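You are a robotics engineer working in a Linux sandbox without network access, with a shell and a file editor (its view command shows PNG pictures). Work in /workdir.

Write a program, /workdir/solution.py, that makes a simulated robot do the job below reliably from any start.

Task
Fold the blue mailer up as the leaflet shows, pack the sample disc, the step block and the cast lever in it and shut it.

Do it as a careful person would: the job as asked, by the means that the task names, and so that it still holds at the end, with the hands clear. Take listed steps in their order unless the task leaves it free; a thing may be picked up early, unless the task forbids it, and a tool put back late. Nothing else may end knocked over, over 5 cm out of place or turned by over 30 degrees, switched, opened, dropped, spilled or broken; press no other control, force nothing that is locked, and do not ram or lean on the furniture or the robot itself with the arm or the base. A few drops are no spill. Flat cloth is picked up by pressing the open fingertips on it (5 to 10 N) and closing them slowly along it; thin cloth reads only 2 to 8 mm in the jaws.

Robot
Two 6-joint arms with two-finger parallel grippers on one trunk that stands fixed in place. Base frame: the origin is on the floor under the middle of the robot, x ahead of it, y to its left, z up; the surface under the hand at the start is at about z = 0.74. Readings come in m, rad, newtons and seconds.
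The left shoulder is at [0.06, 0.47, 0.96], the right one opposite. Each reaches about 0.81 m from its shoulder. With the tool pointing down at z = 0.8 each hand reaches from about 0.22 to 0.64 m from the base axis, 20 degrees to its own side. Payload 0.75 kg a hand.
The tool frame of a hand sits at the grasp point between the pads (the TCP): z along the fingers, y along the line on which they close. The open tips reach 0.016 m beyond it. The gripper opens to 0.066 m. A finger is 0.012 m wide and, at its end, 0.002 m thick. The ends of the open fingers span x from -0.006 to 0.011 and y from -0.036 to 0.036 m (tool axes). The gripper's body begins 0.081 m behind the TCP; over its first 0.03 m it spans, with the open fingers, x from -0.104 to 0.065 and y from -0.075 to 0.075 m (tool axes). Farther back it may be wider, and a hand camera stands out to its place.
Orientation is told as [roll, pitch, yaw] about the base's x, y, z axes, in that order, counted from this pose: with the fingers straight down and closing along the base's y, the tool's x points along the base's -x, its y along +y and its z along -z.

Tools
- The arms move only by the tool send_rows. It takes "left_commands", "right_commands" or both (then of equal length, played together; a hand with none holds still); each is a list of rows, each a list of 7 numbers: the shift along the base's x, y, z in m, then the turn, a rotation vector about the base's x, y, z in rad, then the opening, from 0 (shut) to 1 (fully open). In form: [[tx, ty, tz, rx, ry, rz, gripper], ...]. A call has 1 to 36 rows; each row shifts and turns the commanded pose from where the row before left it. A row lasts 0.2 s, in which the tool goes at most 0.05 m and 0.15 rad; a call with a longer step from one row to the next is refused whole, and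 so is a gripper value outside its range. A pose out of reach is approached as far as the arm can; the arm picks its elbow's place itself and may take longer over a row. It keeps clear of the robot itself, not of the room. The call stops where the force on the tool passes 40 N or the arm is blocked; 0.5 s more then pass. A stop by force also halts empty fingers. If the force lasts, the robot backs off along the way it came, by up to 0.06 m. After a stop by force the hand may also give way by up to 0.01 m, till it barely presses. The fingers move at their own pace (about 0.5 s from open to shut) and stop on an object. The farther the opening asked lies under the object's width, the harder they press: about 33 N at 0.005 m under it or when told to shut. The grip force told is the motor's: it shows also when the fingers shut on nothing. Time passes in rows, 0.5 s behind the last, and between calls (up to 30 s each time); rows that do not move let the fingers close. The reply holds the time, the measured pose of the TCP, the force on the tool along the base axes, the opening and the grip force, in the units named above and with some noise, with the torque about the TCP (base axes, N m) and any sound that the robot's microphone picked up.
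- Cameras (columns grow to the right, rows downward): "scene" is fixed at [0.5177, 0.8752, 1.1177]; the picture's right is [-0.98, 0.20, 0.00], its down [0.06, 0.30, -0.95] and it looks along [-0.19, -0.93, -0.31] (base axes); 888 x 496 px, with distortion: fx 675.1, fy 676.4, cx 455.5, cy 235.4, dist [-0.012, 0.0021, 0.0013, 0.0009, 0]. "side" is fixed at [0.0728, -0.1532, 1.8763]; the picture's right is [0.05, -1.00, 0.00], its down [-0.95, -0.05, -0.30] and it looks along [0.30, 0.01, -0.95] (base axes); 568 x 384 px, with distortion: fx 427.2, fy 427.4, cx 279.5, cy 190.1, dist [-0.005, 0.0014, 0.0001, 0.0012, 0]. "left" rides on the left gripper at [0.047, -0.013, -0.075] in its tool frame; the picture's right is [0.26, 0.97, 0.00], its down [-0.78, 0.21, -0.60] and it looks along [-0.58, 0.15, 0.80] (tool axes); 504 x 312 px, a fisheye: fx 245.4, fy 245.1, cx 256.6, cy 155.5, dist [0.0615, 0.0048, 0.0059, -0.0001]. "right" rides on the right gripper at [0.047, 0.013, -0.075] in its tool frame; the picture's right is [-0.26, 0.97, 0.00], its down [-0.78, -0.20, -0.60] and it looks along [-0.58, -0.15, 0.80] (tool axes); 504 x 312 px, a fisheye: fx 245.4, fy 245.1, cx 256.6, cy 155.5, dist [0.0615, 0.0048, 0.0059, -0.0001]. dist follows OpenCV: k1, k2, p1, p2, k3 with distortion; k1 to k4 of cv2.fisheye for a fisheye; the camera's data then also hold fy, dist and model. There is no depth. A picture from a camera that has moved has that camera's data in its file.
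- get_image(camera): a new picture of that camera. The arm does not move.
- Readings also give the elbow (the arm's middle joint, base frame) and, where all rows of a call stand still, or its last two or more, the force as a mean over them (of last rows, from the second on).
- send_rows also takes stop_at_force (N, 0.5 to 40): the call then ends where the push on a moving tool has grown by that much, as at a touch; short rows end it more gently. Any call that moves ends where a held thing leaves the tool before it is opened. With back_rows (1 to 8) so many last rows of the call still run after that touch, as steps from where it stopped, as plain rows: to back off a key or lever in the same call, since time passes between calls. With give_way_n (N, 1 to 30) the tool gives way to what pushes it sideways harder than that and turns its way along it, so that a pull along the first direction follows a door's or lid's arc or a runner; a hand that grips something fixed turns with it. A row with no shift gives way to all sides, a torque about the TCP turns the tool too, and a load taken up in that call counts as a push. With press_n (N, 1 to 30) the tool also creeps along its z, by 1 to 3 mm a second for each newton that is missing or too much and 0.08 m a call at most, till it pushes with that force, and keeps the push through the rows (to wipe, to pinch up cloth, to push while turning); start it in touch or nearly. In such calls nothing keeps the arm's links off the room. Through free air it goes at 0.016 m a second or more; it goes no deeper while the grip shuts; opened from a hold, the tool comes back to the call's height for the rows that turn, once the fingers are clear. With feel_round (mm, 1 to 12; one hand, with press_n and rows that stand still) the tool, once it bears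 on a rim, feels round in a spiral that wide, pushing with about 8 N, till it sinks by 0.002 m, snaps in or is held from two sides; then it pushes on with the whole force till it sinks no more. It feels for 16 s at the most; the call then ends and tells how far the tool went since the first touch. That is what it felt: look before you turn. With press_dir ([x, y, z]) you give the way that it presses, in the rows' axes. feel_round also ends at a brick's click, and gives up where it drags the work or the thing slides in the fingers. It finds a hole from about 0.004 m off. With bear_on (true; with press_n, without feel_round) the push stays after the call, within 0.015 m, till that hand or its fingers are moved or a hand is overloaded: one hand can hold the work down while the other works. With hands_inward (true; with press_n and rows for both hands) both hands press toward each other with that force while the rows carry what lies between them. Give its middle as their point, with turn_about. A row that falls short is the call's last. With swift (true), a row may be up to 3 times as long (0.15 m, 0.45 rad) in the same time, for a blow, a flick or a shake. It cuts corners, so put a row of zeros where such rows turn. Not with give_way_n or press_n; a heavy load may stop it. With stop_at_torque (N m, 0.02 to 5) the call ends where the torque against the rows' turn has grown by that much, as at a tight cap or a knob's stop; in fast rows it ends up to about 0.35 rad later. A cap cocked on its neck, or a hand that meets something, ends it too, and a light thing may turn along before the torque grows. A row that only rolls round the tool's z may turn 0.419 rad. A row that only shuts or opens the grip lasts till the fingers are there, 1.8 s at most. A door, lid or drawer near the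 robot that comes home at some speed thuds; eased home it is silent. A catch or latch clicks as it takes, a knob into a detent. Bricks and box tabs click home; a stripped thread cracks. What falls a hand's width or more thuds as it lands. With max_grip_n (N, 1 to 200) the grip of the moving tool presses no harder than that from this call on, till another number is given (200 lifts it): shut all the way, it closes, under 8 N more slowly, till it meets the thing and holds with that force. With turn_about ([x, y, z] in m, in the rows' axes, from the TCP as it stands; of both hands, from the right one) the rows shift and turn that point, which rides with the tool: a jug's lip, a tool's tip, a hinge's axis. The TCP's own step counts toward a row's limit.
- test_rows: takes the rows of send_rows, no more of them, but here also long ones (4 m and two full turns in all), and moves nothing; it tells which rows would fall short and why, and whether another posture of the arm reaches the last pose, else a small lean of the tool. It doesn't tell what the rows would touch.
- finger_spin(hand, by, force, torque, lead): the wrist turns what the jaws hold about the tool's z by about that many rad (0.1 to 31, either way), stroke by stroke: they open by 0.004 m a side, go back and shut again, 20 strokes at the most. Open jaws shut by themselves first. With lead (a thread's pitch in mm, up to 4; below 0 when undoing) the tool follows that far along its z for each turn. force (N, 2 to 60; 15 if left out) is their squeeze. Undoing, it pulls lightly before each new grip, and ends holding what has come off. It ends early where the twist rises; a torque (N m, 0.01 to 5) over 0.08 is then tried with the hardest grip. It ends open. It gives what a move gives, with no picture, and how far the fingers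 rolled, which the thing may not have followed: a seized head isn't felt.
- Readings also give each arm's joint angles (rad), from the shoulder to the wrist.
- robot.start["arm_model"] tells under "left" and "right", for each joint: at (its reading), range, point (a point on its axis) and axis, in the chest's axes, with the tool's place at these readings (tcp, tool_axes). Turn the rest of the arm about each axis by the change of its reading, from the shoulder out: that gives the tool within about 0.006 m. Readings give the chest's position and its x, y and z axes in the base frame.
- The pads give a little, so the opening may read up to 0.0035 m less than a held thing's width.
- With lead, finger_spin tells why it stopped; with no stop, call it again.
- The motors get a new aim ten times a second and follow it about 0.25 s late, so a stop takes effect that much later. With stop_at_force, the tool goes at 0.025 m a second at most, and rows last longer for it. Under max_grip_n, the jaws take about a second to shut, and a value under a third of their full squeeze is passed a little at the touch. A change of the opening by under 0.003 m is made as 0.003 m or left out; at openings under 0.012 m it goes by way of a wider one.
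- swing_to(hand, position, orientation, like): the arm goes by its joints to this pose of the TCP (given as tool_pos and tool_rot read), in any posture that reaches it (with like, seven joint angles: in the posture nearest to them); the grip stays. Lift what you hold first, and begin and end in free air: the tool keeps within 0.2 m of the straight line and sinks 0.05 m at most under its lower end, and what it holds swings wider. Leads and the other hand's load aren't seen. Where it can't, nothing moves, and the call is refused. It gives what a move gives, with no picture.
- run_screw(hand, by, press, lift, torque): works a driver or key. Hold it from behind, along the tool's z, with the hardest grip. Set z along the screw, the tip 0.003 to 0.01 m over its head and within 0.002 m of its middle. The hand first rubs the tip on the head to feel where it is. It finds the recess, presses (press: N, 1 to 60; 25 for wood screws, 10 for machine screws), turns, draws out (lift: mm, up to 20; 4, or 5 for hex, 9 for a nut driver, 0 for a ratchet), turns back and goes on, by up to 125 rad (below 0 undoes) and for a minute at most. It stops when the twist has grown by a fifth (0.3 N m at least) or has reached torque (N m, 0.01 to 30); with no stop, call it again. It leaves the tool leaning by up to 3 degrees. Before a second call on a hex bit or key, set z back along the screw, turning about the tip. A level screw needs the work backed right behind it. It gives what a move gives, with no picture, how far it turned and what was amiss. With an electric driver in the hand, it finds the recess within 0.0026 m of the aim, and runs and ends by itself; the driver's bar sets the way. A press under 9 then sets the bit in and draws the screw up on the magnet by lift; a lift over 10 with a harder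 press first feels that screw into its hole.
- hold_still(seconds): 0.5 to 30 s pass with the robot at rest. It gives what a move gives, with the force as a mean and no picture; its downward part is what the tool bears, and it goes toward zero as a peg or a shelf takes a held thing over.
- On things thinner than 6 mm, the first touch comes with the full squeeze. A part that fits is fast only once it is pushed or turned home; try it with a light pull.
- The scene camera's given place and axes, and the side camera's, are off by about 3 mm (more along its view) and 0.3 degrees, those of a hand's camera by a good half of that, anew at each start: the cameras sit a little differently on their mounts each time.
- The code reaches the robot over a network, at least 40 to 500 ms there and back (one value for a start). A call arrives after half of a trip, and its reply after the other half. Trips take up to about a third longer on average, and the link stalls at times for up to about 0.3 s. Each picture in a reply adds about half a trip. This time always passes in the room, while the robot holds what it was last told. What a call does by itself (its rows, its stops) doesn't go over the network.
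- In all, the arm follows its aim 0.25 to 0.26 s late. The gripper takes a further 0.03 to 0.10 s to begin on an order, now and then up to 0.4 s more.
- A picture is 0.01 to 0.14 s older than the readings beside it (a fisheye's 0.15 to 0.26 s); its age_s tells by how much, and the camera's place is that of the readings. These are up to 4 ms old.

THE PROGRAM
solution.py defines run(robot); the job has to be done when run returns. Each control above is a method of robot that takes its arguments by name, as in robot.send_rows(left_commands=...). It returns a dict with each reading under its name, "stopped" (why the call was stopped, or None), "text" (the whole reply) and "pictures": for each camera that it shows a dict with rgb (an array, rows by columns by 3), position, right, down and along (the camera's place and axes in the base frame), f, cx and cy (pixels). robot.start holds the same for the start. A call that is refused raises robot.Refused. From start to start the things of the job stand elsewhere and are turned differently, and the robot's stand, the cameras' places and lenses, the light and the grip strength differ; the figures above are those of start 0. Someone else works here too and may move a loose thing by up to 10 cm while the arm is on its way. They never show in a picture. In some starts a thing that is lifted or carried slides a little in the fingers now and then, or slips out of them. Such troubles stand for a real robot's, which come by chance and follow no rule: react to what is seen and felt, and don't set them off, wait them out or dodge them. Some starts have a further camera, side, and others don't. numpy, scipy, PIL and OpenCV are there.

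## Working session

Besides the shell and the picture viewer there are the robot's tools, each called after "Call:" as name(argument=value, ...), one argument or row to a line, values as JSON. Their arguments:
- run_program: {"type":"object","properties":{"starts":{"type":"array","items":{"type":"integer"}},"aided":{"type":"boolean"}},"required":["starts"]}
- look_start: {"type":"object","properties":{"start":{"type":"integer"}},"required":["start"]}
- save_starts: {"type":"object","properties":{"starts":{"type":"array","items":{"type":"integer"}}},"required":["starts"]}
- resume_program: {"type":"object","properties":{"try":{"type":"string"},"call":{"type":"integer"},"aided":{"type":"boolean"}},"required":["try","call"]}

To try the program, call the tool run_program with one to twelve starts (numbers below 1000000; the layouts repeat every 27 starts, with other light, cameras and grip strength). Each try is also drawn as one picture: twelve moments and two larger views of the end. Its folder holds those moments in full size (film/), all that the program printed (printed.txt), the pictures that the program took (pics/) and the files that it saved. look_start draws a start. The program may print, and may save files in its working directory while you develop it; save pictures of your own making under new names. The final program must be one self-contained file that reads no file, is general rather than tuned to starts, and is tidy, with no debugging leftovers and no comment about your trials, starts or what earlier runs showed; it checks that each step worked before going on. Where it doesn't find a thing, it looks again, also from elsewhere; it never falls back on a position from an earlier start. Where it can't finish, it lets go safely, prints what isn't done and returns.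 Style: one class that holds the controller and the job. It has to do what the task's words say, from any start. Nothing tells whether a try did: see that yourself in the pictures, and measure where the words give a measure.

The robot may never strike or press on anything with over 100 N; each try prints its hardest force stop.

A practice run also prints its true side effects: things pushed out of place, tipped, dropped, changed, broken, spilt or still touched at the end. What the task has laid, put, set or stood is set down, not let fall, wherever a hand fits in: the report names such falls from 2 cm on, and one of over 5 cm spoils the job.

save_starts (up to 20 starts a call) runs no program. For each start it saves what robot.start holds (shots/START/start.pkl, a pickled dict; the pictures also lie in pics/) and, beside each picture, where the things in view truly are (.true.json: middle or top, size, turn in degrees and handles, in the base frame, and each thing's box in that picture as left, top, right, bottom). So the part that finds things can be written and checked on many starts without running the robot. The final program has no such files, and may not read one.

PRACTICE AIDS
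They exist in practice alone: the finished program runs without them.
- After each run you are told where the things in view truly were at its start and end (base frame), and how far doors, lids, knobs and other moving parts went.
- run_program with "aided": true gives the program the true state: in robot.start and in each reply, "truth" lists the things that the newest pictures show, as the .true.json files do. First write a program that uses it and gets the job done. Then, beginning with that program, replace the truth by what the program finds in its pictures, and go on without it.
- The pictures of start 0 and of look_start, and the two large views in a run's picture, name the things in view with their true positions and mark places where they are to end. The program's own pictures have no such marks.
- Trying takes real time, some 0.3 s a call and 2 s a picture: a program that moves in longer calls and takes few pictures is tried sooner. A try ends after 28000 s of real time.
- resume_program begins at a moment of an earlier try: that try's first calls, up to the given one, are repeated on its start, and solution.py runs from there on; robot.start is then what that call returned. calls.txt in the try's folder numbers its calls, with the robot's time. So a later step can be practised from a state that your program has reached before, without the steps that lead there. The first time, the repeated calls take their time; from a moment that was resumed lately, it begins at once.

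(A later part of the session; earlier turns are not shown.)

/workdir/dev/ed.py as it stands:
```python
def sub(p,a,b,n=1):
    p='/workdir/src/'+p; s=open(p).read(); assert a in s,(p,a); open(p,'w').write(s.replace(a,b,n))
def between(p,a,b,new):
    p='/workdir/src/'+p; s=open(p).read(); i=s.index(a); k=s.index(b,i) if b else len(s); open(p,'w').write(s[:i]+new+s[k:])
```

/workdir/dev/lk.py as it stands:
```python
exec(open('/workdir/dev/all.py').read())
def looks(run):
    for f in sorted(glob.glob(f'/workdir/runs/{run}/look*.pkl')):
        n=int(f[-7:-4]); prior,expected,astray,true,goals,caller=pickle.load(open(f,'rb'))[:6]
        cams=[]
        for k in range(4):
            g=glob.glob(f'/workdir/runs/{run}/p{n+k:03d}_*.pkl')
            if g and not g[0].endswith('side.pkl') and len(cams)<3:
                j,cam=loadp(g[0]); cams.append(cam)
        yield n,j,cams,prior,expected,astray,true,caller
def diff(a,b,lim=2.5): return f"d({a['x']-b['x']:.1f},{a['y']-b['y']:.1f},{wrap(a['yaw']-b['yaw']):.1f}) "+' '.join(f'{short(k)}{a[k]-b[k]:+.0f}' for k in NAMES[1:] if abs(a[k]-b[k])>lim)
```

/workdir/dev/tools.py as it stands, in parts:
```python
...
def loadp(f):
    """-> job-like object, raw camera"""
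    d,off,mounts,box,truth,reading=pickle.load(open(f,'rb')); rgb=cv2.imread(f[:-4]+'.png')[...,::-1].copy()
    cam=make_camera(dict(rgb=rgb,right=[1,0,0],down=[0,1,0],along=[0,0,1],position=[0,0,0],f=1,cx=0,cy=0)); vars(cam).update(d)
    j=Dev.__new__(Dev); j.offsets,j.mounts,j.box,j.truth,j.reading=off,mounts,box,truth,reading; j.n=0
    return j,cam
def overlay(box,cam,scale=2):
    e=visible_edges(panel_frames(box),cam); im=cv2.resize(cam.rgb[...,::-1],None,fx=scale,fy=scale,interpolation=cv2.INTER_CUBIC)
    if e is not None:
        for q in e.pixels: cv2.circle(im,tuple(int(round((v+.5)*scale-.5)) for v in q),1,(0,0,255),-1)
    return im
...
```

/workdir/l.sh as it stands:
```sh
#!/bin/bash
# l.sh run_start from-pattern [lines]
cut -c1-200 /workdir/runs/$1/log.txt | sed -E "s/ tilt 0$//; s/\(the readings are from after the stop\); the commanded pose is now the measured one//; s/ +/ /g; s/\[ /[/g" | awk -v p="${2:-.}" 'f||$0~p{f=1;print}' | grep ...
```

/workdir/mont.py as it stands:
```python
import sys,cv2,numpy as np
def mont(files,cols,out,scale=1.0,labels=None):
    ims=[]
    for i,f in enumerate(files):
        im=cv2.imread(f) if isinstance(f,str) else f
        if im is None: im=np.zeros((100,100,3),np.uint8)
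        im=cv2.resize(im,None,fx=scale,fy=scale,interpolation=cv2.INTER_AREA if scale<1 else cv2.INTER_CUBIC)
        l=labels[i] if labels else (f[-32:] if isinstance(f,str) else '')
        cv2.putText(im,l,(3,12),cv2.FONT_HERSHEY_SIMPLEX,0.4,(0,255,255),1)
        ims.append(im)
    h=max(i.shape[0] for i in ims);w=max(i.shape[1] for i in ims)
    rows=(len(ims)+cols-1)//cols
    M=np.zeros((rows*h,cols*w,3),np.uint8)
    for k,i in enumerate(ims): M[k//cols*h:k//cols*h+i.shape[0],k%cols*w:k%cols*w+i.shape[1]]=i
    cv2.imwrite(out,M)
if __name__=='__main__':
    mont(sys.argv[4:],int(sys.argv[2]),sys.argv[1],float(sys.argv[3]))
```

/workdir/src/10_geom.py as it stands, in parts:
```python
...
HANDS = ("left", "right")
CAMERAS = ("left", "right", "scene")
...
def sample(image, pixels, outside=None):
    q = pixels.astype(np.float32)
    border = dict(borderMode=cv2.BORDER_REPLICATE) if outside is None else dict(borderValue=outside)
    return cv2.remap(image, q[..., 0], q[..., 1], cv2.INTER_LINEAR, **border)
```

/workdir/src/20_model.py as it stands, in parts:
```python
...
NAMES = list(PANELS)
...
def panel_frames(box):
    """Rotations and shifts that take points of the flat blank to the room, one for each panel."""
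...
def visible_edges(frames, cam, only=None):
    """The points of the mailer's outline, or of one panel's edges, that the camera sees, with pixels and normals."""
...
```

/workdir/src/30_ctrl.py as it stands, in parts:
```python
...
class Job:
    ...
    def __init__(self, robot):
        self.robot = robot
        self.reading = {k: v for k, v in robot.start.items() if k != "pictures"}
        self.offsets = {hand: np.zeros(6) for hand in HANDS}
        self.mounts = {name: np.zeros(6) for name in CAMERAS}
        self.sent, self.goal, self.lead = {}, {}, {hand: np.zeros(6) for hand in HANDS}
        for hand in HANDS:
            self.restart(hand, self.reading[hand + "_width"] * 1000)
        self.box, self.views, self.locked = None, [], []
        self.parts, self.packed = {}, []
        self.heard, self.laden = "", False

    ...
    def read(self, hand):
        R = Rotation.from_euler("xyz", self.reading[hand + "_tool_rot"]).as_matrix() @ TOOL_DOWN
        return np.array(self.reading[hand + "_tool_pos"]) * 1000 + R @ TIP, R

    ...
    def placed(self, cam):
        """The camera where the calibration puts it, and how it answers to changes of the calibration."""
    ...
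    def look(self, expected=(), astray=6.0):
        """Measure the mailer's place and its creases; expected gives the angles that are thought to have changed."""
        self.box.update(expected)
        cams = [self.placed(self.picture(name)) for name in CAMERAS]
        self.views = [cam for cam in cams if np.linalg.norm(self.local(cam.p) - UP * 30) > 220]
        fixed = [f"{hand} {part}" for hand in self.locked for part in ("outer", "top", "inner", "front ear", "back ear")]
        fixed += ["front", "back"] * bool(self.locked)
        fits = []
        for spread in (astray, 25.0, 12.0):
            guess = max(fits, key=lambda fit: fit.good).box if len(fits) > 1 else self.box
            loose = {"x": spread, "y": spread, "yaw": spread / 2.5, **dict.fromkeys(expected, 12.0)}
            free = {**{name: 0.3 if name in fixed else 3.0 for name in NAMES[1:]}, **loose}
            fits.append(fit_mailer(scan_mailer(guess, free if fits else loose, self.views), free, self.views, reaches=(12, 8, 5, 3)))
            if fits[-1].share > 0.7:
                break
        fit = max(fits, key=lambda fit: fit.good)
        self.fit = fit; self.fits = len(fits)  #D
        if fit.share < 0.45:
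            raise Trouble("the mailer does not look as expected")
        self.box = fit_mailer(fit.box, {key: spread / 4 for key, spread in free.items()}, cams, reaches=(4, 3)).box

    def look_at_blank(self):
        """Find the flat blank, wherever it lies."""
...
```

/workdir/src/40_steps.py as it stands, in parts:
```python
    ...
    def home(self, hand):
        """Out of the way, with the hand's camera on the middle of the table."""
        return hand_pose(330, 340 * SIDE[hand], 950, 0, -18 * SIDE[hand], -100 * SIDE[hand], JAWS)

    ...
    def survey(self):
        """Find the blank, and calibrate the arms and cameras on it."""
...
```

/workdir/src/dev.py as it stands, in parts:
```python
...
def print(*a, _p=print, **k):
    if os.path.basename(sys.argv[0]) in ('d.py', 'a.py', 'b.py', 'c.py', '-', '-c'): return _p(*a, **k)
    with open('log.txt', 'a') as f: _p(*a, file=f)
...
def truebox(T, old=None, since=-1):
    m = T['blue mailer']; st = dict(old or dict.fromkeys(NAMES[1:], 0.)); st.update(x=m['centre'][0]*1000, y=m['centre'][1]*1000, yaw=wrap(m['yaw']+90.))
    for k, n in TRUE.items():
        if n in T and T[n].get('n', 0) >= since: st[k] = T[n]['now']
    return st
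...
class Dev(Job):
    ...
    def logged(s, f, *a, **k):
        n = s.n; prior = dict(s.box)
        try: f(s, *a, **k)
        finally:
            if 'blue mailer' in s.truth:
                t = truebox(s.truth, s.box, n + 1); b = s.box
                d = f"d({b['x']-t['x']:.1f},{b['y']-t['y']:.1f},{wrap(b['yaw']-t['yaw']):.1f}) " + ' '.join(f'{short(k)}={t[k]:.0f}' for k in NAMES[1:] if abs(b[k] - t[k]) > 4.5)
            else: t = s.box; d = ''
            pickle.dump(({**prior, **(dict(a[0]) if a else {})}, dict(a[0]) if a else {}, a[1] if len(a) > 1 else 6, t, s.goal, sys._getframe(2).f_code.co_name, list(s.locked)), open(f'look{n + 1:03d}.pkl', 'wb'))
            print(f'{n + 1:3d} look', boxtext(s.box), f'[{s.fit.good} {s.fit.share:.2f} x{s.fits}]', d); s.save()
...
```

View /workdir/start0/pics/000_scene.png

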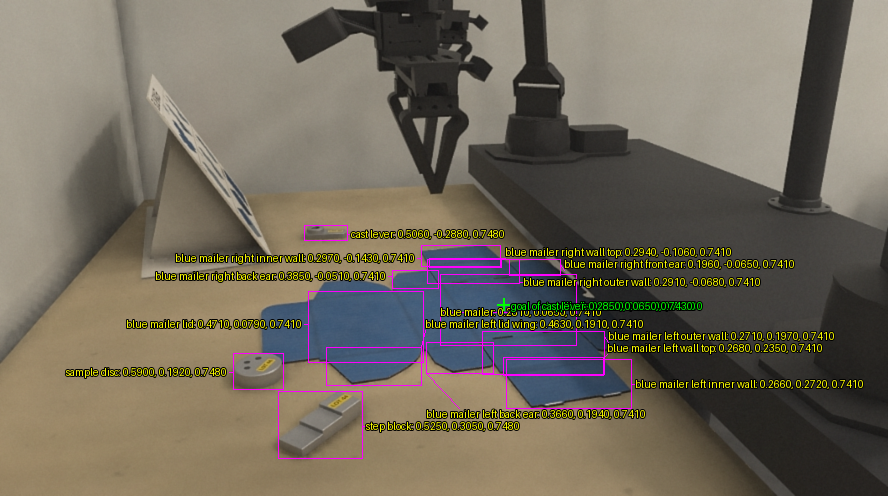

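```bash
cd /workdir; ./l.sh 079_start0 "MARK clear_table" 120; cat dev/all.py dev/tools.py | head -80
```

```text
==== MARK clear_table 111 t 173.5
117 l at [69.8 133.7 1.5] err [1.9 2.9 0.5] F [-3.9 5. -7.9] w 0.0
117 r at [110.2 -94.2 3.4] err [1.1 -3.3 2.4] F [5.2 4. -6.3] w 0.0
122 look (332,79,29.8) [844 0.95 x1] d(3.9,0.5,0.8) 
130 l at [64.7 106.4 1.7] err [0.3 3.4 0.7] F [-5.5 3.3 -9.1] w 0.0
130 r at [12. -119.3 3.3] err [-1.6 -2.6 2.3] F [8.1 1.6 -8.3] w 0.0
135 look (330,78,55.9) [699 0.93 x1] d(4.1,1.2,0.9) 
143 l at [99. -2.2 1.7] err [-5.6 0.5 0.7] F [-1.8 -1.5 -4.7] w 0.0
143 r at [-43.2 -178.3 3.3] err [-2.1 -3.4 2.3] F [5.3 -3.9 -6. ] w 0.0
148 look (370,39,80.5) [726 0.96 x1] d(4.1,0.5,0.5) 
==== MARK place_blank 150 t 231.5
160 look (371,38,80.5) lid=-2 [459 0.93 x1] d(3.6,0.7,0.5) 
169 table r at [-106.9 23.8 20.6] err [0. 0. 0.] F [7.2 -1.9 -9.6] w 66.0
170 slid r at [-101.2 39.5 20.4] err [-1.3 0.1 -0.2] F [9.5 2.8 -7.2] w 66.0
 slip [1.7 14.5 -0.5] [1.8 10.7 -0.7]
171 lift r at [-53.6 47.8 78.2] err [16. 8.3 6.6] F [3.5 -2.1 -0.6] w 66.0
171 TRUE (370,42,79.0) front=19
171 l at [20.2 25.2 1.7] err [0.2 -3.6 0. ] F [-6.6 -0.7 -13.6] w 0.0
173 look (374,41,79.5) front=20 [253 0.96 x1] d(3.7,-0.8,0.5) 
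180 r at [-4.7 25.3 27. ] err [5.8 -4.7 0.2] F [-0.5 0. -9. ] w 0.0
180 l at [20.3 24.1 1.6] err [4.8 -7.4 -0.1] F [-5.9 -1.5 -16.4] w 0.0
182 max TRUE (376,48,80.0) front=155 LFE=-58 RFE=-58
189 look (379,46,80.4) front=96 tuck=2 LFE=-36 RBE=-2 RFE=-36 [782 0.90 x1] d(3.8,-0.6,0.4) 
==== MARK raise_front_wall 191 t 300.2
223 look (380,47,80.0) front=96 back=6 LFE=-35 RBE=-2 RFE=-38 [283 0.90 x1] d(4.2,-0.7,-0.0) RFE=-32
226 pass 1 TRUE (376,48,80.0) front=92 back=90 lid=8 LFE=-32 RFE=-32 RW=8
238 look (379,46,80.3) front=84 back=30 LFE=-34 RBE=-2 RFE=-38 [164 0.85 x1] d(3.5,-1.7,0.3) RFE=-32
 # 241 ['left hand out of reach, approached as far as the arm can: row 1 (row 1: joint 2 at its end (1 is at the shoulder); short by 0.008 m and 0.0 rad)']
243 look (380,44,80.1) front=84 back=91 lid=2 LBE=-2 LFE=-33 RBE=-3 RFE=-36 [245 0.94 x1] d(3.7,-3.7,0.1) front=80 RFE=-31
248 l at [11.8 1.5 33.6] err [1.5 1.5 -2.8] F [0.1 0.2 -9.9] w 0.0
250 alone TRUE (375,37,80.0) front=74 back=143 lid=-6 LBE=-14 RBE=-14 RFE=-17
252 l at [4.5 0.2 18.5] err [1.9 0.2 -2.4] F [1. 1.8 -14.1] w 0.0
252 r at [-184. -2. 111.9] err [6. -2. 11.9] F [-1.1 1.2 0.2] w 0.0
254 max TRUE (377,34,80.0) front=76 back=160 lid=-11 LBE=-70 RBE=-70 RFE=-17
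260 look (380,26,80.0) front=94 back=99 lid=-11 tuck=2 LBE=-43 LFE=-21 RBE=-45 RFE=-23 [593 0.84 x1] d(4.3,-2.6,-0.0) front=76 RBE=-39 RFE=-17
==== MARK raise_back_wall 262 t 414.8
272 look (348,14,-14.6) front=90 back=92 lid=-9 LO=-2 LT=2 LI=2 LBE=-40 LFE=-19 RO=-2 RT=2 RI=2 RBE=-45 RFE=-20 [601 0.89 x1] d(4.7,-1.8,0.4) 
==== MARK B 278 t 442.5
280 look (348,13,-14.5) front=91 back=90 lid=-6 tuck=-2 LO=-3 LT=3 LI=2 LBE=-38 LFE=-19 LW=1 RO=-3 RT=3 RI=3 RBE=-45 RFE=-18 [583 0.92 x1] d(4.3,-2.8,0.5) RBE=-39
284 left front ear l at [-106.8 131.1 42.9] err [-1. 0.8 0.4] F [-1.6 1.2 0. ] w 0.0
286 left front ear l at [-39.4 62.5 37.4] err [-4.7 -0.3 -3.9] F [1.5 -1.2 -0.8] w 0.0
286 r at [-61.6 -62.2 47.9] err [0.9 -1.2 -0. ] F [-0.3 -0.7 -11.1] w 1.7
287 max TRUE (345,14,-16.0) front=90 back=91 lid=-7 LBE=-39 LFE=158 RFE=-17
291 look (350,12,-15.4) front=88 back=90 lid=-5 tuck=-2 LO=-3 LT=3 LI=3 LBE=-37 LFE=93 LW=2 RO=-3 RT=3 RI=3 RBE=-45 RFE=-17 [651 0.96 x1] d(4.5,-2.3,0.6) RBE=-39
 ear [1 1 1 1 1 1 1 1 1 3 17 19 16 8 4 3 1 1 1 1]
 ear angle 96.0
298 left back ear l at [122.8 123.1 9.3] err [0.7 0.2 -0.1] F [-7. 1.1 2.4] w 0.0
300 left back ear l at [45.6 62.4 32.9] err [5.3 2.9 8. ] F [2.5 -1.6 -0.8] w 0.0
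300 r at [-62.1 -62.4 47.8] err [0.9 -1.5 -0.1] F [0.6 -0.9 -11.2] w 1.7
301 max TRUE (345,14,-16.0) front=90 back=81 lid=-7 LBE=157 LFE=93 RFE=-17
306 look (349,10,-15.3) front=86 back=81 lid=-6 tuck=-2 LO=-4 LT=3 LI=3 LBE=99 LFE=96 RO=-4 RT=4 RI=4 RBE=-45 RFE=-16 [603 0.96 x1] d(4.4,-3.7,0.7) LBE=93 RBE=-39
 ear [0 1 1 0 1 1 3 3 2 9 19 29 15 9 6 5 4 2 2 3]
 ear angle 96.0
==== MARK ears 308 t 518.8
315 lifted TRUE (345,12,-16.0) front=87 back=82 LFE=93 RO=2 RBE=-37 RFE=-17 tilt 5
318 look (347,-0,-15.2) front=86 back=81 lid=-5 tuck=-2 LT=4 LI=3 LBE=96 LFE=96 RO=-3 RT=3 RI=3 RBE=-45 RFE=-16 [284 0.80 x1] d(2.5,-10.1,-0.2) LO=5 RBE=-36
321 l at [-8.8 93.3 149.7] err [-0.8 1.4 -3.7] F [1.4 -2.5 0.2] w 63.7
322 max TRUE (344,10,-15.0) front=90 lid=-7 LO=85 LT=6 LI=5 LBE=93 LFE=93 RFE=-18
324 look (347,2,-15.2) front=87 back=81 lid=-5 LO=37 LT=3 LI=3 LBE=96 LFE=96 LW=2 RO=-2 RT=2 RI=3 RBE=-45 RFE=-16 [283 0.83 x1] d(2.8,-7.8,-0.2) RBE=-36
==== MARK broken 326 t 544.1
 # 330 ['left hand out of reach, approached as far as the arm can: row 20 (row 20: the arm would meet the other arm; short by 0.005 m and 0.017 rad)']
330 l at [-13. 88.2 19. ] err [1. 4.5 8.6] F [3.5 -4.8 -2.9] w 38.3
331 low TRUE (345,9,-16.0) front=90 back=84 LO=90 LT=88 LI=63 LBE=92 LFE=93 RFE=-18
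 # 332 ['left hand out of reach, approached as far as the arm can: row 1 (row 1: the arm would meet the other arm; short by 0.004 m and 0.035 rad)', 'stopped in row 2 (left hand): the held thing lef
333 l at [-6.5 101. 18.4] err [7.5 6. 8.6] F [1. -4.8 -4.8] w 8.9
334 shut TRUE (346,6,-18.0) front=90 back=84 LO=90 LT=71 LI=109 LBE=90 LFE=90 RFE=-18
335 l at [-6.3 101.2 18.2] err [7.7 6.2 8.5] F [-3.1 -0.4 -28.8] w 8.9
90.3 71.4 108.7 tab 91.88 2.47
339 l at [-17. 102.4 3.9] err [-3. 7.4 -5.8] F [1.1 -1.9 3.7] w 13.2
89.8 69.4 108.2 tab 88.91 2.82 
342 l at [-15.2 103.8 3.9] err [-1.2 8.8 -5.9] F [-4. 0.2 -26.7] w 8.9
90.3 69.4 110.7 tab 91.96 2.69
346 l at [-16.4 103.2 3.5] err [-2.4 8.3 -6.3] F [1.3 -0.7 2.2] w 13.2
89.9 70.7 108.4 tab 90.69 2.60 
349 l at [-15. 104.2 4. ] err [-1. 9.2 -5.8] F [-6.2 1.6 -26.7] w 8.9
90.3 72.1 108.0 tab 91.85 2.39
 # 352 ['stopped in row 1 (left hand): the force on the tool passed its limit at 40 N ']
TROUBLE 352 fold_sides stopped in row 1 (left hand): the force on the tool passed its limit at 40 N 
import glob,sys
exec(''.join(open(f).read() for f in sorted(glob.glob('/workdir/src/[0-9]*.py'))+['/workdir/src/dev.py','/workdir/dev/tools.py']))
sys.path.insert(0,'/workdir')
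from mont import mont
import json
def loadp(f):
    """-> job-like object, raw camera"""
    d,off,mounts,box,truth,reading=pickle.load(open(f,'rb')); rgb=cv2.imread(f[:-4]+'.png')[...,::-1].copy()
    cam=make_camera(dict(rgb=rgb,right=[1,0,0],down=[0,1,0],along=[0,0,1],position=[0,0,0],f=1,cx=0,cy=0)); vars(cam).update(d)
    j=Dev.__new__(Dev); j.offsets,j.mounts,j.box,j.truth,j.reading=off,mounts,box,truth,reading; j.n=0
    return j,cam
def overlay(box,cam,scale=2):
    e=visible_edges(panel_frames(box),cam); im=cv2.resize(cam.rgb[...,::-1],None,fx=scale,fy=scale,interpolation=cv2.INTER_CUBIC)
    if e is not None:
        for q in e.pixels: cv2.circle(im,tuple(int(round((v+.5)*scale-.5)) for v in q),1,(0,0,255),-1)
    return im
def joints(h,pose):
    R=attitude(pose); A=joint_axes(h,pose[:3],R); S,E,W=A[0][1],A[2][1],A[3][1]; n,f,m,z=A[1][0],A[3][0],A[4][0],A[5][0]
    return dict(reach=np.linalg.norm(W-S),upper=np.degrees(np.arccos((E-S)[2]/306)),r1=np.degrees(np.arctan2(np.cross(n,m)@f,n@m)),pitch=np.degrees(np.arccos(f@z)),r2=np.degrees(np.arctan2(np.cross(m,R[:,1])@z,m@R[:,1])))
def pieces(h,pose):
    def bx(x0,x1,y0,y1,z0,z1): return np.array([(x,y,z) for x in(x0,x1) for y in(y0,y1) for z in(z0,z1)],float)
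    G={}; a=pose[6]/2
    for s in(1,-1):
        G['f%+d'%s]=np.array([(x,s*(a+y),z) for z,xs,ys in((16,(-1,10),(0,1.5)),(-30,(-20,22),(2,21)),(-50,(-26,27),(3,26)),(-76,(-20,20),(5,25))) for x in xs for y in ys],float)
    c=-13*SIDE[h]
    G.update(rail=bx(-30,20,-76,76,-101,-77),motor=bx(-40,14,-30,30,-135,-100),wrist=bx(-25,25,-35,35,-225,-135),d405=bx(-106,-40,-24,24,-132,-90),fish=bx(20,62,c-11,c+11,-100,-74))
    R=attitude(pose); G={k:(v-TIP)@R.T+pose[:3] for k,v in G.items()}
    A=joint_axes(h,pose[:3],R)
    for k,(p,q) in dict(fore=(A[2][1],A[3][1]),upper=(A[0][1],A[2][1])).items():
        u=unit(q-p); v=unit(np.cross(u,A[1][0])); G[k]=np.array([e+28*i*v+28*j*A[1][0] for e in(p,q) for i in(1,-1) for j in(1,-1)])
    return G
def solids(box):
    Rs,ts=panel_frames(box)
    return {n:np.concatenate([np.c_[p.corners,np.full(len(p.corners),z)] for z in(HALF,-HALF)])@R.T+t for (n,p),R,t in zip(PANELS.items(),Rs,ts)}
PLAT=np.array([(x,y,z) for x in(-300,180) for y in(-650,650) for z in(770,830)],float)
TAB=np.array([(x,y,z) for x in(100,900) for y in(-650,650) for z in(700,740)],float)
from scipy.optimize import nnls
def gap(A,B):
    c=A.mean(0); M=(A[:,None]-B[None]).reshape(-1,3)
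    if len(M)>400: 
        from scipy.spatial import ConvexHull
        M=M[ConvexHull(M).vertices]
    w,_=nnls(np.r_[M.T,np.full((1,len(M)),1e4)],[0,0,0,1e4],maxiter=2000); d=np.linalg.norm(w@M)
    if d>.05: return d
    from scipy.spatial import ConvexHull
    return ConvexHull(M).equations[:,3].max()
def check(box,poses,lim=12,skip=()):
    S=solids(box) if box else {}; S.update(plat=PLAT,table=TAB); G={h:pieces(h,p) for h,p in poses.items()}; out=[]
    def near(A,B): return (np.maximum(A.min(0)-B.max(0),B.min(0)-A.max(0))<lim).all()
    for h in G:
        j=joints(h,poses[h]); out.append(f"[{h[0]} R{j['reach']:.0f} u{j['upper']:.0f} r{j['r1']:.0f} p{j['pitch']:.0f} r{j['r2']:.0f}]")
        others=dict(S)
        if h=='left' and 'right' in G: others.update({'R.'+k:v for k,v in G['right'].items()})
        for k,A in G[h].items():
            for n,B in others.items():
                if n in skip or (k=='upper' and n=='plat') or not near(A,B): continue
                g=gap(A,B)
                if g<lim: out.append(f'{k}/{short(n)}:{g:.0f}')
    return ' '.join(out)
def draw(box,poses,az=200,el=30,centre=None,scale=1.,size=(420,520)):
    from scipy.spatial import ConvexHull
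    v=-np.array([cos(el)*cos(az),cos(el)*sin(az),sin(el)]); r=unit(np.cross(v,UP)); d=np.cross(v,r); c=np.array([box['x'],box['y'],820]) if centre is None else centre
    items=[(V,(200,130,60)) for V in solids(box).values()]+[(V,(90,90,90) if h=='left' else (70,110,70)) for h,p in poses.items() for V in pieces(h,p).values()]+[(PLAT,(50,50,50))]
    H,W=size; Z=np.full(size,1e9); im=np.full((H,W,3),(150,190,215),np.uint8); yy,xx=np.mgrid[:H,:W]
    for V,col in items:
        Q=np.c_[(V-c)@r*scale+W/2,(V-c)@d*scale+H/2,(V-c)@v]; hull=ConvexHull(Q)
        for s,e in zip(hull.simplices,hull.equations):
            if e[2]>-1e-3: continue
            m=np.zeros(size,np.uint8); cv2.fillConvexPoly(m,np.round(Q[s,:2]*16).astype(np.int32),1,shift=4); z=np.clip(-(e[0]*xx+e[1]*yy+e[3])/e[2],Q[s,2].min(),Q[s,2].max())
            k=(m>0)&(z<Z); Z[k]=z[k]; im[k]=np.clip(np.array(col)*(.55+.6*abs(e[:3]@unit([.4,.6,.7]))),0,255)
    return im
def job(x,y,yaw,**ang):
    j=Dev.__new__(Dev); j.box=dict.fromkeys(NAMES[1:],0.); j.box.update(x=x,y=y,yaw=yaw); m={short(k):k for k in NAMES}; j.box.update({m[k]:v for k,v in ang.items()}); return j
def qof(h,p,R):
    A=joint_axes(h,p,R); S,E,W=A[0][1],A[2][1],A[3][1]; n,f,m,z=A[1][0],A[3][0],A[4][0],A[5][0]; u=np.degrees(np.arccos((E-S)[2]/306))*np.sign((E-S)[:2]@(W-S)[:2])
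    return np.array([heading(W-S),u,-np.degrees(np.arcsin(f[2]))-u,np.degrees(np.arctan2(np.cross(n,m)@f,n@m)),np.degrees(np.arccos(f@z)),np.degrees(np.arctan2(np.cross(m,R[:,1])@z,m@R[:,1]))])
def states(run):
    st=pickle.load(open(f'/workdir/runs/{run}/state.pkl','rb')); out={}
    for n in st: j=Dev.__new__(Dev); j.__dict__.update(pickle.loads(st[n])); out[n]=j
    return out
```

```bash
cd /workdir; for s in 5 20 17; do echo "--- $s"; ./l.sh 079_start$s "MARK place_blank" 50; done
```

```text
--- 5
==== MARK place_blank 170 t 291.4
179 look (377,49,82.5) LFE=-1 [458 0.94 x1] d(-1.1,4.5,-0.5) 
187 table r at [-107.1 22.7 20.5] err [0. 0. 0.] F [4.2 -1. -8.7] w 65.5
188 slid r at [-103.3 36.1 20.4] err [-3.2 -0.7 -0.2] F [7.3 3.5 -3.1] w 66.1
 slip [-0.5 11.1 -0.5] [1.4 10.8 -0.7]
189 lift r at [-54.7 47.5 76.9] err [17.1 11.4 5.4] F [3.4 -2.4 -1.2] w 66.1
189 TRUE (380,47,81.0) 
189 l at [18.2 26.7 2. ] err [-1.3 -2.6 -0.4] F [-4.7 -1.4 -13.3] w 0.0
191 look (379,47,81.5) LFE=-2 [268 0.98 x1] d(-1.4,0.3,0.5) 
198 table r at [-107.4 33.7 20.5] err [0. 0. 0.] F [8.3 -4.5 -11.3] w 66.1
199 slid r at [-98.9 52.9 20.3] err [1.5 3.8 -0.2] F [7.7 3.2 -3.9] w 66.1
 slip [4. 17.9 -0.6] [1.6 10.8 -0.7]
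200 lift r at [-50.6 55.2 84.9] err [16.8 2.3 13.5] F [3.6 -1. -2. ] w 66.1
200 TRUE (383,55,80.0) 
200 l at [21.5 27.1 2.1] err [0.7 -4.6 -0.4] F [-6.4 -1.3 -13.6] w 0.0
202 look (382,53,80.3) front=-2 back=-2 LO=-2 RO=-2 RBE=-2 [270 0.97 x1] d(-1.0,-2.1,0.3) 
211 table r at [-107.6 8.8 20.6] err [0. 0. 0.] F [9.8 -5.7 -11.1] w 66.1
212 slid r at [-99.5 24. 20.4] err [1.1 0.5 -0.2] F [9.4 4.1 -6.7] w 66.1
 slip [3.3 14. -0.5] [1.8 10.7 -0.7]
213 lift r at [-50.8 31.4 81.1] err [17.2 7.4 9.6] F [4.3 -1.4 0.2] w 66.1
213 TRUE (387,63,82.0) front=10
213 l at [15.4 28.8 2.2] err [1.3 -5.7 -0.3] F [-5.4 -0.9 -11.9] w 0.0
215 look (385,59,82.1) front=8 back=-2 LO=-2 LT=2 LI=2 LBE=-1 LFE=-2 RO=-3 RT=2 RI=2 RBE=-2 RFE=-2 [270 0.99 x1] d(-1.9,-3.8,0.1) 
223 table r at [-108.1 24.6 20.6] err [0. 0. 0.] F [6.6 -4. -10.4] w 65.8
224 slid r at [-89.4 62. 20.3] err [11.7 23. -0.3] F [-2.9 2.5 0.4] w 65.8
 slip [13.5 37. -0.6] [1.5 10.8 -0.7]
225 lift r at [-57.1 45.9 73.2] err [0.7 -16.1 1.7] F [6.2 -2.4 2.2] w 66.1
225 TRUE (384,58,82.0) front=64 back=2 tilt 2
225 l at [5.1 32.2 3.7] err [-3.3 -4.1 1.2] F [-1.2 2.4 -9.3] w 0.0
227 look (382,54,81.5) front=27 back=-3 lid=1 LO=-3 LT=2 LI=2 LBE=-1 RO=-3 RT=2 RI=2 RBE=-2 RFE=-2 [265 0.98 x1] d(-2.4,-4.9,0.5) 
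234 r at [-22.6 9.2 12.2] err [-12.2 -20.8 -14.6] F [1.6 -1.1 -0.6] w 0.0
234 l at [11.2 30.6 1.9] err [-2.4 -3.1 -0.6] F [0.5 0.7 -13.2] w 0.0
236 max TRUE (383,59,81.0) front=30
243 look (382,60,81.3) front=28 LO=-2 LT=2 LI=2 RO=-2 RBE=-2 [649 0.94 x1] d(-1.4,0.1,0.3) 
==== MARK raise_front_wall 245 t 412.9
279 look (377,64,80.4) front=19 back=-2 LO=-2 LT=2 LI=2 RO=-2 RBE=-2 [286 0.95 x1] d(-0.9,0.3,0.4) 
282 pass 1 TRUE (378,64,80.0) front=21
294 look (377,73,80.2) front=21 back=1 lid=-2 LT=3 LI=3 LFE=-15 [270 0.82 x1] d(-2.5,7.0,0.2) LFE=0
 # 297 ['left hand out of reach, approached as far as the arm can: row 2 (row 2: joint 2 at its end (1 is at the shoulder); short by 0.025 m and 0.0 rad)']
299 look (377,73,79.8) front=24 back=6 lid=-9 tuck=3 LT=2 LI=2 LBE=-2 LFE=-15 RBE=-4 RW=-5 [197 0.77 x2] d(-1.8,6.9,-0.2) back=-0 lid=0 LFE=0
304 l at [11.3 13.5 15.5] err [1. 13.5 -20.9] F [-0.8 -2. -1.5] w 0.0
306 alone TRUE (379,67,80.0) front=21
308 l at [8.1 8.9 1.9] err [5.5 8.9 -18.9] F [-3.1 -5.3 -12.8] w 0.0
308 r at [-181.2 -1.1 115.3] err [8.8 -1.1 15.3] F [-1. 1. 0.1] w 0.0
310 max TRUE (383,62,80.0) front=21
316 look (382,64,80.5) front=20 back=2 lid=-4 tuck=2 LT=1 LI=2 LBE=-4 RBE=-4 RW=-3 [633 0.89 x1] d(-1.5,1.6,0.5) LBE=0
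==== MARK raise_back_wall 318 t 566.2
 # 322 ['stopped in row 2 (right hand): the force on the tool passed its limit at 40 N ']
TROUBLE 322 fold_sides stopped in row 2 (right hand): the force on the tool passed its limit at 40 N 
--- 20
==== MARK place_blank 152 t 253.8
161 look (374,37,81.2) lid=-2 [467 0.92 x1] d(0.6,3.3,0.2) 
168 table r at [-109.3 24.3 20.5] err [0. 0. 0.] F [13.4 -6.2 -16.1] w 66.0
169 slid r at [-103. 35.9 20.8] err [-0.7 -3.2 0.3] F [10.5 4.9 -6.9] w 66.0
 slip [-0.2 10.9 -0.1] [1.7 10.7 -0.7]
 # 170 ['stopped in row 5 (left hand): the force on the tool passed its limit at 40 N ']
TROUBLE 170 raise_front_wall stopped in row 5 (left hand): the force on the tool passed its limit at 40 N 
--- 17
==== MARK place_blank 137 t 248.7
147 look (380,47,82.8) LO=-2 LW=2 [369 0.85 x1] d(3.5,3.4,0.8) 
153 table r at [-108.9 23.8 20.9] err [0. 0. 0.] F [6.6 -3.5 -9.1] w 65.9
154 slid r at [-102.7 39.4 21.2] err [-0.7 2. 0.2] F [10.1 4.1 -8. ] w 65.9
 slip [0.2 14.4 0.3] [1.4 10.8 -0.7]
155 lift r at [-54.5 48. 79.2] err [16.6 8.6 6.9] F [2.7 -1.1 -0.3] w 65.9
155 TRUE (379,51,82.0) front=17
155 l at [19.3 27.5 0.7] err [0.3 -2.1 -0. ] F [-7.2 -0.8 -15.2] w 0.0
157 look (383,53,82.6) front=16 LO=-2 LW=2 RBE=-2 [198 0.87 x1] d(3.6,3.2,0.6) 
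164 r at [-5. 25.5 25.8] err [5.5 -4.5 -1. ] F [-0.7 1.2 -8.9] w 0.0
164 l at [16. 27.3 0.4] err [3.3 -4.7 -0.3] F [-6.2 -1.1 -17.7] w 0.0
166 max TRUE (383,55,84.0) front=158 LFE=-66 RFE=-66
173 look (387,58,84.1) front=96 lid=-1 tuck=1 LO=-2 LFE=-40 LW=3 RBE=-2 RFE=-40 [693 0.84 x1] d(3.5,2.9,0.1) 
==== MARK raise_front_wall 175 t 324.9
206 look (388,59,83.2) front=93 back=7 tuck=2 LO=-2 LFE=-40 LW=3 RBE=-2 RFE=-40 RW=-1 [305 0.92 x1] d(3.1,3.9,0.2) 
209 pass 1 TRUE (385,56,83.0) front=92 back=88 lid=9 LFE=-37 RFE=-37 RW=9
221 look (386,59,84.7) front=83 back=34 tuck=2 LO=-2 LFE=-30 LW=3 RBE=-2 RFE=-41 [196 0.84 x1] d(-0.1,4.1,1.7) LFE=-36
226 look (389,56,83.0) front=83 back=88 tuck=2 LFE=-30 LW=3 RBE=-2 RFE=-41 [138 0.84 x1] d(2.7,0.7,0.0) LFE=-36
231 l at [15.6 4.7 30.2] err [5.3 4.7 -6.1] F [-1. -0.9 -1.2] w 0.0
233 alone TRUE (369,-25,79.0) front=77 back=82 LFE=-21 RFE=-22
235 l at [16.4 6.4 5.9] err [13.8 6.4 -15. ] F [-2. -2.2 -1. ] w 0.0
235 r at [-182.2 -2.2 112.9] err [7.8 -2.2 12.9] F [-0.5 1.1 -0.6] w 0.0
237 max TRUE (367,-34,78.0) front=77 back=77 LFE=-22 RFE=-22
243 look (371,-36,78.9) front=52 back=82 lid=-28 tuck=4 LO=-3 LBE=-11 LFE=-5 LW=3 RT=-2 RI=-2 RFE=-5 RW=-1 [417 0.71 x1] d(4.5,0.2,0.9) front=77 back=60 lid=1 LBE=0 LFE=-22 RFE=-22
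==== MARK raise_back_wall 245 t 455.5
 # 252 ['stopped in row 15 (right hand): the arm was blocked; the commanded pose is now the measured one']
TROUBLE 252 fold_sides stopped in row 15 (right hand): the arm was blocked; the commanded pose is now the measured one
```

```bash
cd /workdir; cp -r src src_bak3; cat > dev/ev.py <<'EOF'
exec(open('/workdir/dev/lk.py').read())
import io, contextlib
class Off(Job):
    def __init__(s):
        s.offsets={h:np.zeros(6) for h in HANDS}; s.mounts={n:np.zeros(6) for n in CAMERAS}; s.goal={h:s.home(h) for h in HANDS}; s.locked=[]; s.queue=[]; s.bent=set(); s.n=0
    def picture(s,name):
        c=s.queue.pop(0); assert c.name==name,(c.name,name); return c
    def go_home(s,*a): pass
    def go(s,*a,**k): pass
    def angles(s,*a): pass
def surveyed(run):
    fs=[f for f in sorted(glob.glob(f'/workdir/runs/{run}/p[0-9]*.pkl')) if 'side' not in f][:15]
    L=[loadp(f) for f in fs]; o=Off(); o.queue=[c for _,c in L]
    with contextlib.redirect_stdout(io.StringIO()): o.survey()
    return o,truebox(L[2][0].truth)
def evaluate(run,only=None,verbose=True):
    o,t=surveyed(run); print(run,'survey',diff(o.box,t)); out=[]
    for n,j,cams,prior,expected,astray,true,caller in looks(run):
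        if only and not only(n,caller): continue
        o.queue=list(cams); o.box=dict(prior); rec=pickle.load(open(f'/workdir/runs/{run}/look{n:03d}.pkl','rb'))
        o.locked=rec[6] if len(rec)>6 else []
        o.bent={k for k in NAMES[1:] if abs(true[k])>3}
        for k in NAMES[1:]:
            if k not in o.bent and k not in expected: o.box[k]=0.
        try:
            if caller=='drag': o.look_at_blank()
            else: o.look(expected,astray)
            txt=diff(o.box,true,4)
        except Trouble as e: txt=str(e)
        if verbose: print(f'  {n} {caller[:12]} v{len(getattr(o,"views",[]))} {o.fit.good} {o.fit.share:.2f}',txt)
        out.append((n,caller,dict(o.box),true))
    return out
EOF
cat > /tmp/a.py <<'EOF'
exec(open('/workdir/dev/ev.py').read())
import time
t=time.time(); evaluate('079_start0'); print(time.time()-t)
EOF
python3 /tmp/a.py
```

```text
079_start0 survey d(3.8,-0.7,0.6) 
  122 drag v0 844 0.95 d(3.9,0.5,0.8) 
  135 drag v0 699 0.93 d(4.1,1.2,0.9) 
  148 drag v0 726 0.96 d(4.1,0.5,0.5) 
  160 raise_front_ v2 459 0.93 d(3.6,0.7,0.5) 
  173 raise_front_ v1 253 0.97 d(3.7,-0.8,0.5) 
  189 raise_front_ v3 783 0.90 d(3.8,-0.6,0.4) 
  223 raise_back_w v2 277 0.89 d(4.2,-0.6,0.0) RFE-6
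  238 raise_back_w v2 165 0.86 d(3.3,-1.2,0.3) front+4 RFE-6
  243 raise_back_w v1 245 0.95 d(3.9,-2.1,0.1) front+5 RFE-5
  260 raise_back_w v3 579 0.87 d(4.1,-2.5,-0.1) RBE-6
  272 fold_sides v2 595 0.88 d(4.7,-1.7,0.4) 
  280 fold_side v2 583 0.93 d(4.2,-2.8,0.5) RBE-6
  291 fold_ear v2 649 0.95 d(4.4,-2.3,0.6) RBE-6
  306 fold_ear v2 601 0.96 d(4.2,-4.1,0.7) LBE+6 RBE-6
  318 break_side v2 276 0.77 d(4.4,-4.1,-0.1) LO-6 RBE-8
  324 break_side v2 298 0.87 d(4.3,-2.3,-0.2) RBE-8
5.8120105266571045
```

```bash
cd /workdir; cat > /tmp/e.py <<'EOF'
exec(open('/workdir/dev/ed.py').read())
sub('30_ctrl.py','''            free = {**{name: 0.3 if name in fixed else 3.0 for name in NAMES[1:]}, **loose}''','''            free = {**{name: 3.0 if name in self.bent and name not in fixed else 0.3 for name in NAMES[1:]}, **loose}''')
sub('30_ctrl.py','''        self.box.update(expected)
''','''        self.box.update(expected)
        self.bent.update(expected)
''')
sub('30_ctrl.py','''self.box, self.views, self.locked = None, [], []''','''self.box, self.views, self.bent, self.locked = None, [], set(), []''')
EOF
python3 /tmp/e.py
cat > /tmp/a.py <<'EOF'
exec(open('/workdir/dev/ev.py').read())
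evaluate('079_start0',lambda n,c:n>200)
evaluate('079_start17',lambda n,c:n>140)
o,t=surveyed('079_start0')
for n,j,cams,prior,expected,astray,true,caller in looks('079_start0'):
    if n==306:
        b=dict(true); b['x']+=3.8; b['y']-=.7; b['yaw']+=.6
        ims=[overlay(b,o.placed(c),2) for c in cams]
        cv2.imwrite('v/o.png',np.vstack([ims[2][300:900,500:1508],ims[0]]))
EOF
python3 /tmp/a.py
```

```text
079_start0 survey d(3.8,-0.7,0.6) 
  223 raise_back_w v2 264 0.85 d(4.2,0.6,-0.1) LFE-4 RFE-6
  238 raise_back_w v2 162 0.88 d(3.7,-0.7,0.1) front+4 RFE-6
  243 raise_back_w v1 237 0.93 d(3.9,-1.8,0.2) front+4 RFE-5
  260 raise_back_w v3 556 0.83 d(3.9,-2.1,0.0) RBE-6
  272 fold_sides v2 567 0.85 d(4.7,-1.7,0.5) 
  280 fold_side v2 550 0.87 d(4.3,-2.3,0.6) RBE-6
  291 fold_ear v2 624 0.91 d(4.4,-1.9,0.7) RBE-6
  306 fold_ear v2 576 0.92 d(4.4,-3.8,0.7) LBE+5 RBE-6
  318 break_side v2 267 0.75 d(4.1,-5.3,-0.1) LO-7 RBE-8
  324 break_side v2 300 0.87 d(3.2,-4.8,-0.0) RBE-8
079_start17 survey d(0.5,3.0,0.8) 
  147 raise_front_ v2 353 0.81 d(3.2,3.4,0.8) 
  157 raise_front_ v1 190 0.83 d(3.4,3.4,0.7) 
  173 raise_front_ v3 690 0.84 d(3.5,2.8,0.3) 
  206 raise_back_w v2 285 0.89 d(3.6,3.7,0.5) 
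  221 raise_back_w v2 232 0.83 d(0.5,4.4,1.6) LFE+7
  226 raise_back_w v1 140 0.84 d(3.3,1.2,0.3) LFE+5
  243 raise_back_w v3 444 0.84 d(2.0,0.0,1.0) front+6 back-15 lid+21 LBE-8 RFE+4
```

View /workdir/v/o.png

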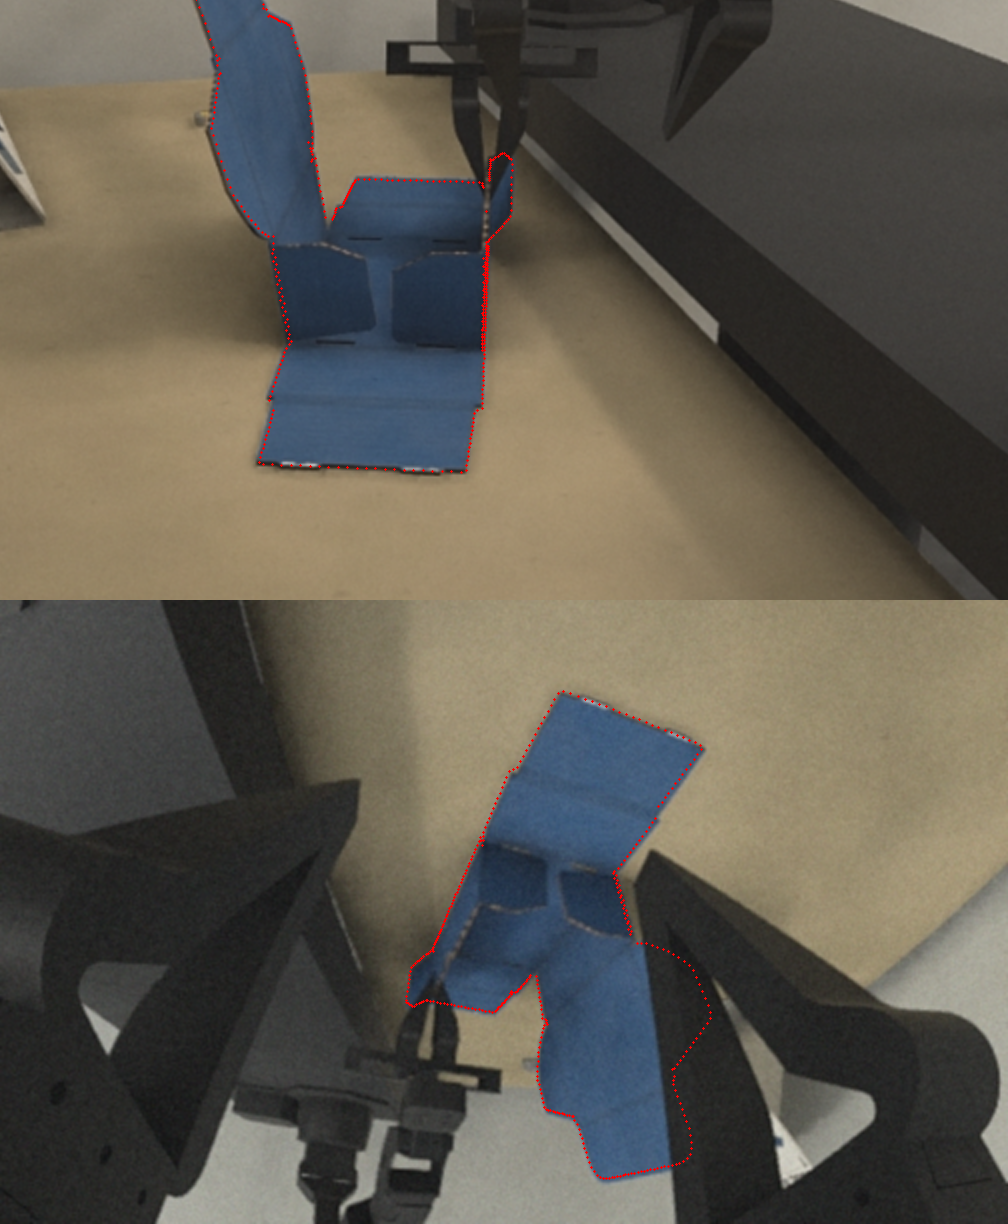

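```bash
cd /workdir; cat > /tmp/a.py <<'EOF'
exec(open('/workdir/dev/ev.py').read())
old=edge_offsets
def mk(bias=0.,area=False):
    def eo(cam, edges, reach):
        if not area:
            m,c=old(cam,edges,reach); return m+bias,c
        steps = np.arange(-reach - 5, reach + 5.1)
        lines = edges.pixels[:, None] + steps[None, :, None] * edges.normals[:, None]
        blue, dark = sample(cam.blue, lines), sample(cam.dark, lines)
        tint=sample(cam.warmth*(3*cam.light+20),lines)
        k = np.arange(4, len(steps) - 6)
        rim = ((blue[:, k] >= 0.5) & (blue[:, k + 1] < 0.5) & (blue[:, k - 2] > 0.6) & (blue[:, k + 3] < 0.35)
           & (dark[:, k + 4] + dark[:, k + 6] < 1.2))
        inside=tint[:,k-2]
        if area==1: outside=tint[:,k+3]
        else: outside=np.minimum(tint[:,k+3],0)*0
        off=steps[k]-1.5+sum(np.clip((tint[:,k+i]-outside)/np.minimum(inside-outside,-1e-3),0,1) for i in (-1,0,1,2))
        offsets=np.where(rim,off+bias,1e9)
        nearest = offsets[np.arange(len(offsets)), np.abs(offsets).argmin(1)]
        middle = len(steps) // 2
        return np.where(nearest < 1e8, nearest, np.nan), (dark[:, middle - 2] < 0.5) & (dark[:, middle + 4] < 0.5)
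    return eo
def resid(o,cams,box):
    r={}
    for c in cams:
        c=o.placed(c); e=visible_edges(panel_frames(box),c)
        if e is None: continue
        m,_=edge_offsets(c,e,3); r.setdefault(c.name,[]).extend(m[np.isfinite(m)])
    return {k:(round(float(np.mean(v)),2),round(float(np.std(v)),2)) for k,v in r.items()}
for kw in (dict(),dict(bias=.5),dict(area=1),dict(area=1,bias=.3)):
    edge_offsets=mk(**kw); print(kw)
    for run in ('079_start0','079_start17','079_start5'):
        o,t=surveyed(run); cams=[loadp(f)[1] for f in sorted(glob.glob(f'runs/{run}/p[0-9]*.pkl'))[:15]]
        with contextlib.redirect_stdout(io.StringIO()): R=evaluate(run,verbose=False)
        print(' ',run,diff(o.box,t),resid(o,cams,o.box)); print('     dy',' '.join(f"{b['y']-t['y']:.1f}" for n,c,b,t in R)); print('     dx',' '.join(f"{b['x']-t['x']:.1f}" for n,c,b,t in R))
EOF
python3 /tmp/a.py
```

```text
{}
  079_start0 d(3.8,-0.7,0.6)  {'left': (-0.03, 0.75), 'right': (0.02, 0.81), 'scene': (-0.12, 0.64)}
     dy 0.5 1.2 0.5 0.6 -0.5 -0.0 0.6 -0.7 -1.8 -2.1 -1.7 -2.3 -1.9 -3.8 -5.3 -4.8
     dx 3.9 4.1 4.1 3.6 3.7 3.9 4.2 3.7 3.9 3.9 4.7 4.3 4.4 4.4 4.1 3.2
  079_start17 d(0.5,3.0,0.8)  {'left': (-0.12, 0.59), 'right': (-0.21, 0.79), 'scene': (-0.16, 0.54)}
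     dy 1.1 1.7 2.8 3.2 3.1 2.4 3.4 3.4 2.8 3.7 4.4 1.2 0.0
     dx 2.6 2.7 3.5 3.1 3.6 3.5 3.2 3.4 3.5 3.6 0.5 3.3 2.0
  079_start5 d(-1.6,1.6,0.5)  {'left': (-0.09, 0.7), 'right': (-0.03, 0.78), 'scene': (-0.26, 0.52)}
     dy 2.8 3.4 3.2 3.2 4.6 2.0 1.4 1.7 2.0 1.6 3.0 5.9 2.9 1.1
     dx -0.9 -1.0 -0.7 -0.6 -1.2 -1.5 -1.1 -1.9 -1.9 -1.3 -0.5 -2.0 -1.7 -1.7
{'bias': 0.5}
  079_start0 d(3.7,-0.6,0.6)  {'left': (0.11, 0.72), 'right': (0.16, 0.82), 'scene': (0.03, 0.59)}
     dy 0.4 0.9 0.4 0.4 0.1 0.7 0.9 -0.1 -1.0 -0.6 -0.8 -1.3 -1.0 -1.8 -4.6 -3.2
     dx 3.5 3.8 3.7 3.3 3.5 3.6 3.9 3.0 3.9 4.3 4.0 3.7 3.8 3.9 3.3 3.1
  079_start17 d(-0.8,3.0,0.8)  {'left': (0.01, 0.53), 'right': (-0.06, 0.71), 'scene': (-0.04, 0.5)}
     dy 1.5 1.9 2.6 2.7 3.1 2.5 3.4 3.7 3.2 4.0 5.5 2.4 2.7
     dx 1.0 1.5 1.9 2.0 2.4 2.3 2.5 2.4 2.5 2.4 -0.7 0.2 2.4
  079_start5 d(-1.4,1.9,0.5)  {'left': (0.06, 0.67), 'right': (0.13, 0.74), 'scene': (-0.08, 0.42)}
     dy 3.1 2.8 2.9 2.9 3.2 2.0 1.4 1.6 2.0 2.1 3.7 4.3 3.1 2.0
     dx -1.2 -1.4 -1.0 -1.0 -1.3 -1.7 -1.2 -2.0 -2.1 -1.4 -1.0 -1.2 -1.7 -1.8
{'area': 1}
  079_start0 d(3.4,-0.5,0.6)  {'left': (0.08, 0.68), 'right': (0.11, 0.81), 'scene': (0.03, 0.61)}
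     dy 0.3 0.6 0.2 0.4 0.3 0.6 1.2 0.4 -0.6 -0.2 -0.7 -1.3 -0.9 -1.3 -3.3 -2.1
     dx 3.2 3.5 3.3 2.9 3.3 3.3 3.8 3.6 3.5 4.0 3.6 3.4 3.4 3.6 3.2 2.7
  079_start17 d(-0.8,3.0,0.9)  {'left': (-0.02, 0.51), 'right': (-0.09, 0.67), 'scene': (-0.05, 0.49)}
     dy 1.6 1.7 2.5 2.5 3.0 2.5 3.4 3.9 3.2 4.0 5.7 2.6 3.8
     dx 0.9 1.6 1.9 2.1 2.4 2.2 2.5 2.2 2.3 2.3 -0.8 -0.0 2.2
  079_start5 d(-1.4,1.8,0.5)  {'left': (0.03, 0.66), 'right': (0.09, 0.68), 'scene': (-0.09, 0.4)}
     dy 2.9 2.6 2.6 2.7 2.7 1.9 1.4 1.6 1.8 2.0 3.5 4.1 3.2 2.0
     dx -1.4 -1.6 -1.2 -1.1 -1.4 -1.8 -1.4 -2.1 -2.2 -1.6 -1.3 -1.3 -1.7 -1.9
{'area': 1, 'bias': 0.3}
  079_start0 d(3.2,-0.4,0.7)  {'left': (0.14, 0.73), 'right': (0.22, 0.88), 'scene': (0.16, 0.64)}
     dy 0.4 0.6 0.3 0.5 0.9 1.1 1.2 0.7 -0.2 0.5 0.1 -0.5 -0.1 -0.3 -3.6 -1.6
     dx 2.8 3.1 2.9 2.5 2.9 3.1 3.0 2.9 3.4 3.8 3.1 2.9 3.0 3.2 2.3 2.5
  079_start17 d(-2.1,2.9,0.9)  {'left': (-0.0, 0.59), 'right': (0.02, 0.7), 'scene': (0.0, 0.53)}
     dy 1.6 1.8 2.3 2.3 3.0 2.4 3.5 4.0 3.5 4.0 6.7 2.9 4.5
     dx -0.7 0.5 0.5 1.0 1.5 1.3 1.7 1.6 1.4 1.5 -1.3 -0.3 1.4
  079_start5 d(-1.4,2.2,0.5)  {'left': (0.04, 0.72), 'right': (0.18, 0.7), 'scene': (-0.01, 0.47)}
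     dy 3.2 2.5 2.6 2.6 2.4 2.3 1.6 2.0 2.3 2.5 3.8 4.4 3.3 2.6
     dx -1.7 -1.9 -1.6 -1.5 -1.8 -2.2 -1.8 -2.4 -2.5 -1.9 -1.7 -1.6 -2.0 -2.2
```

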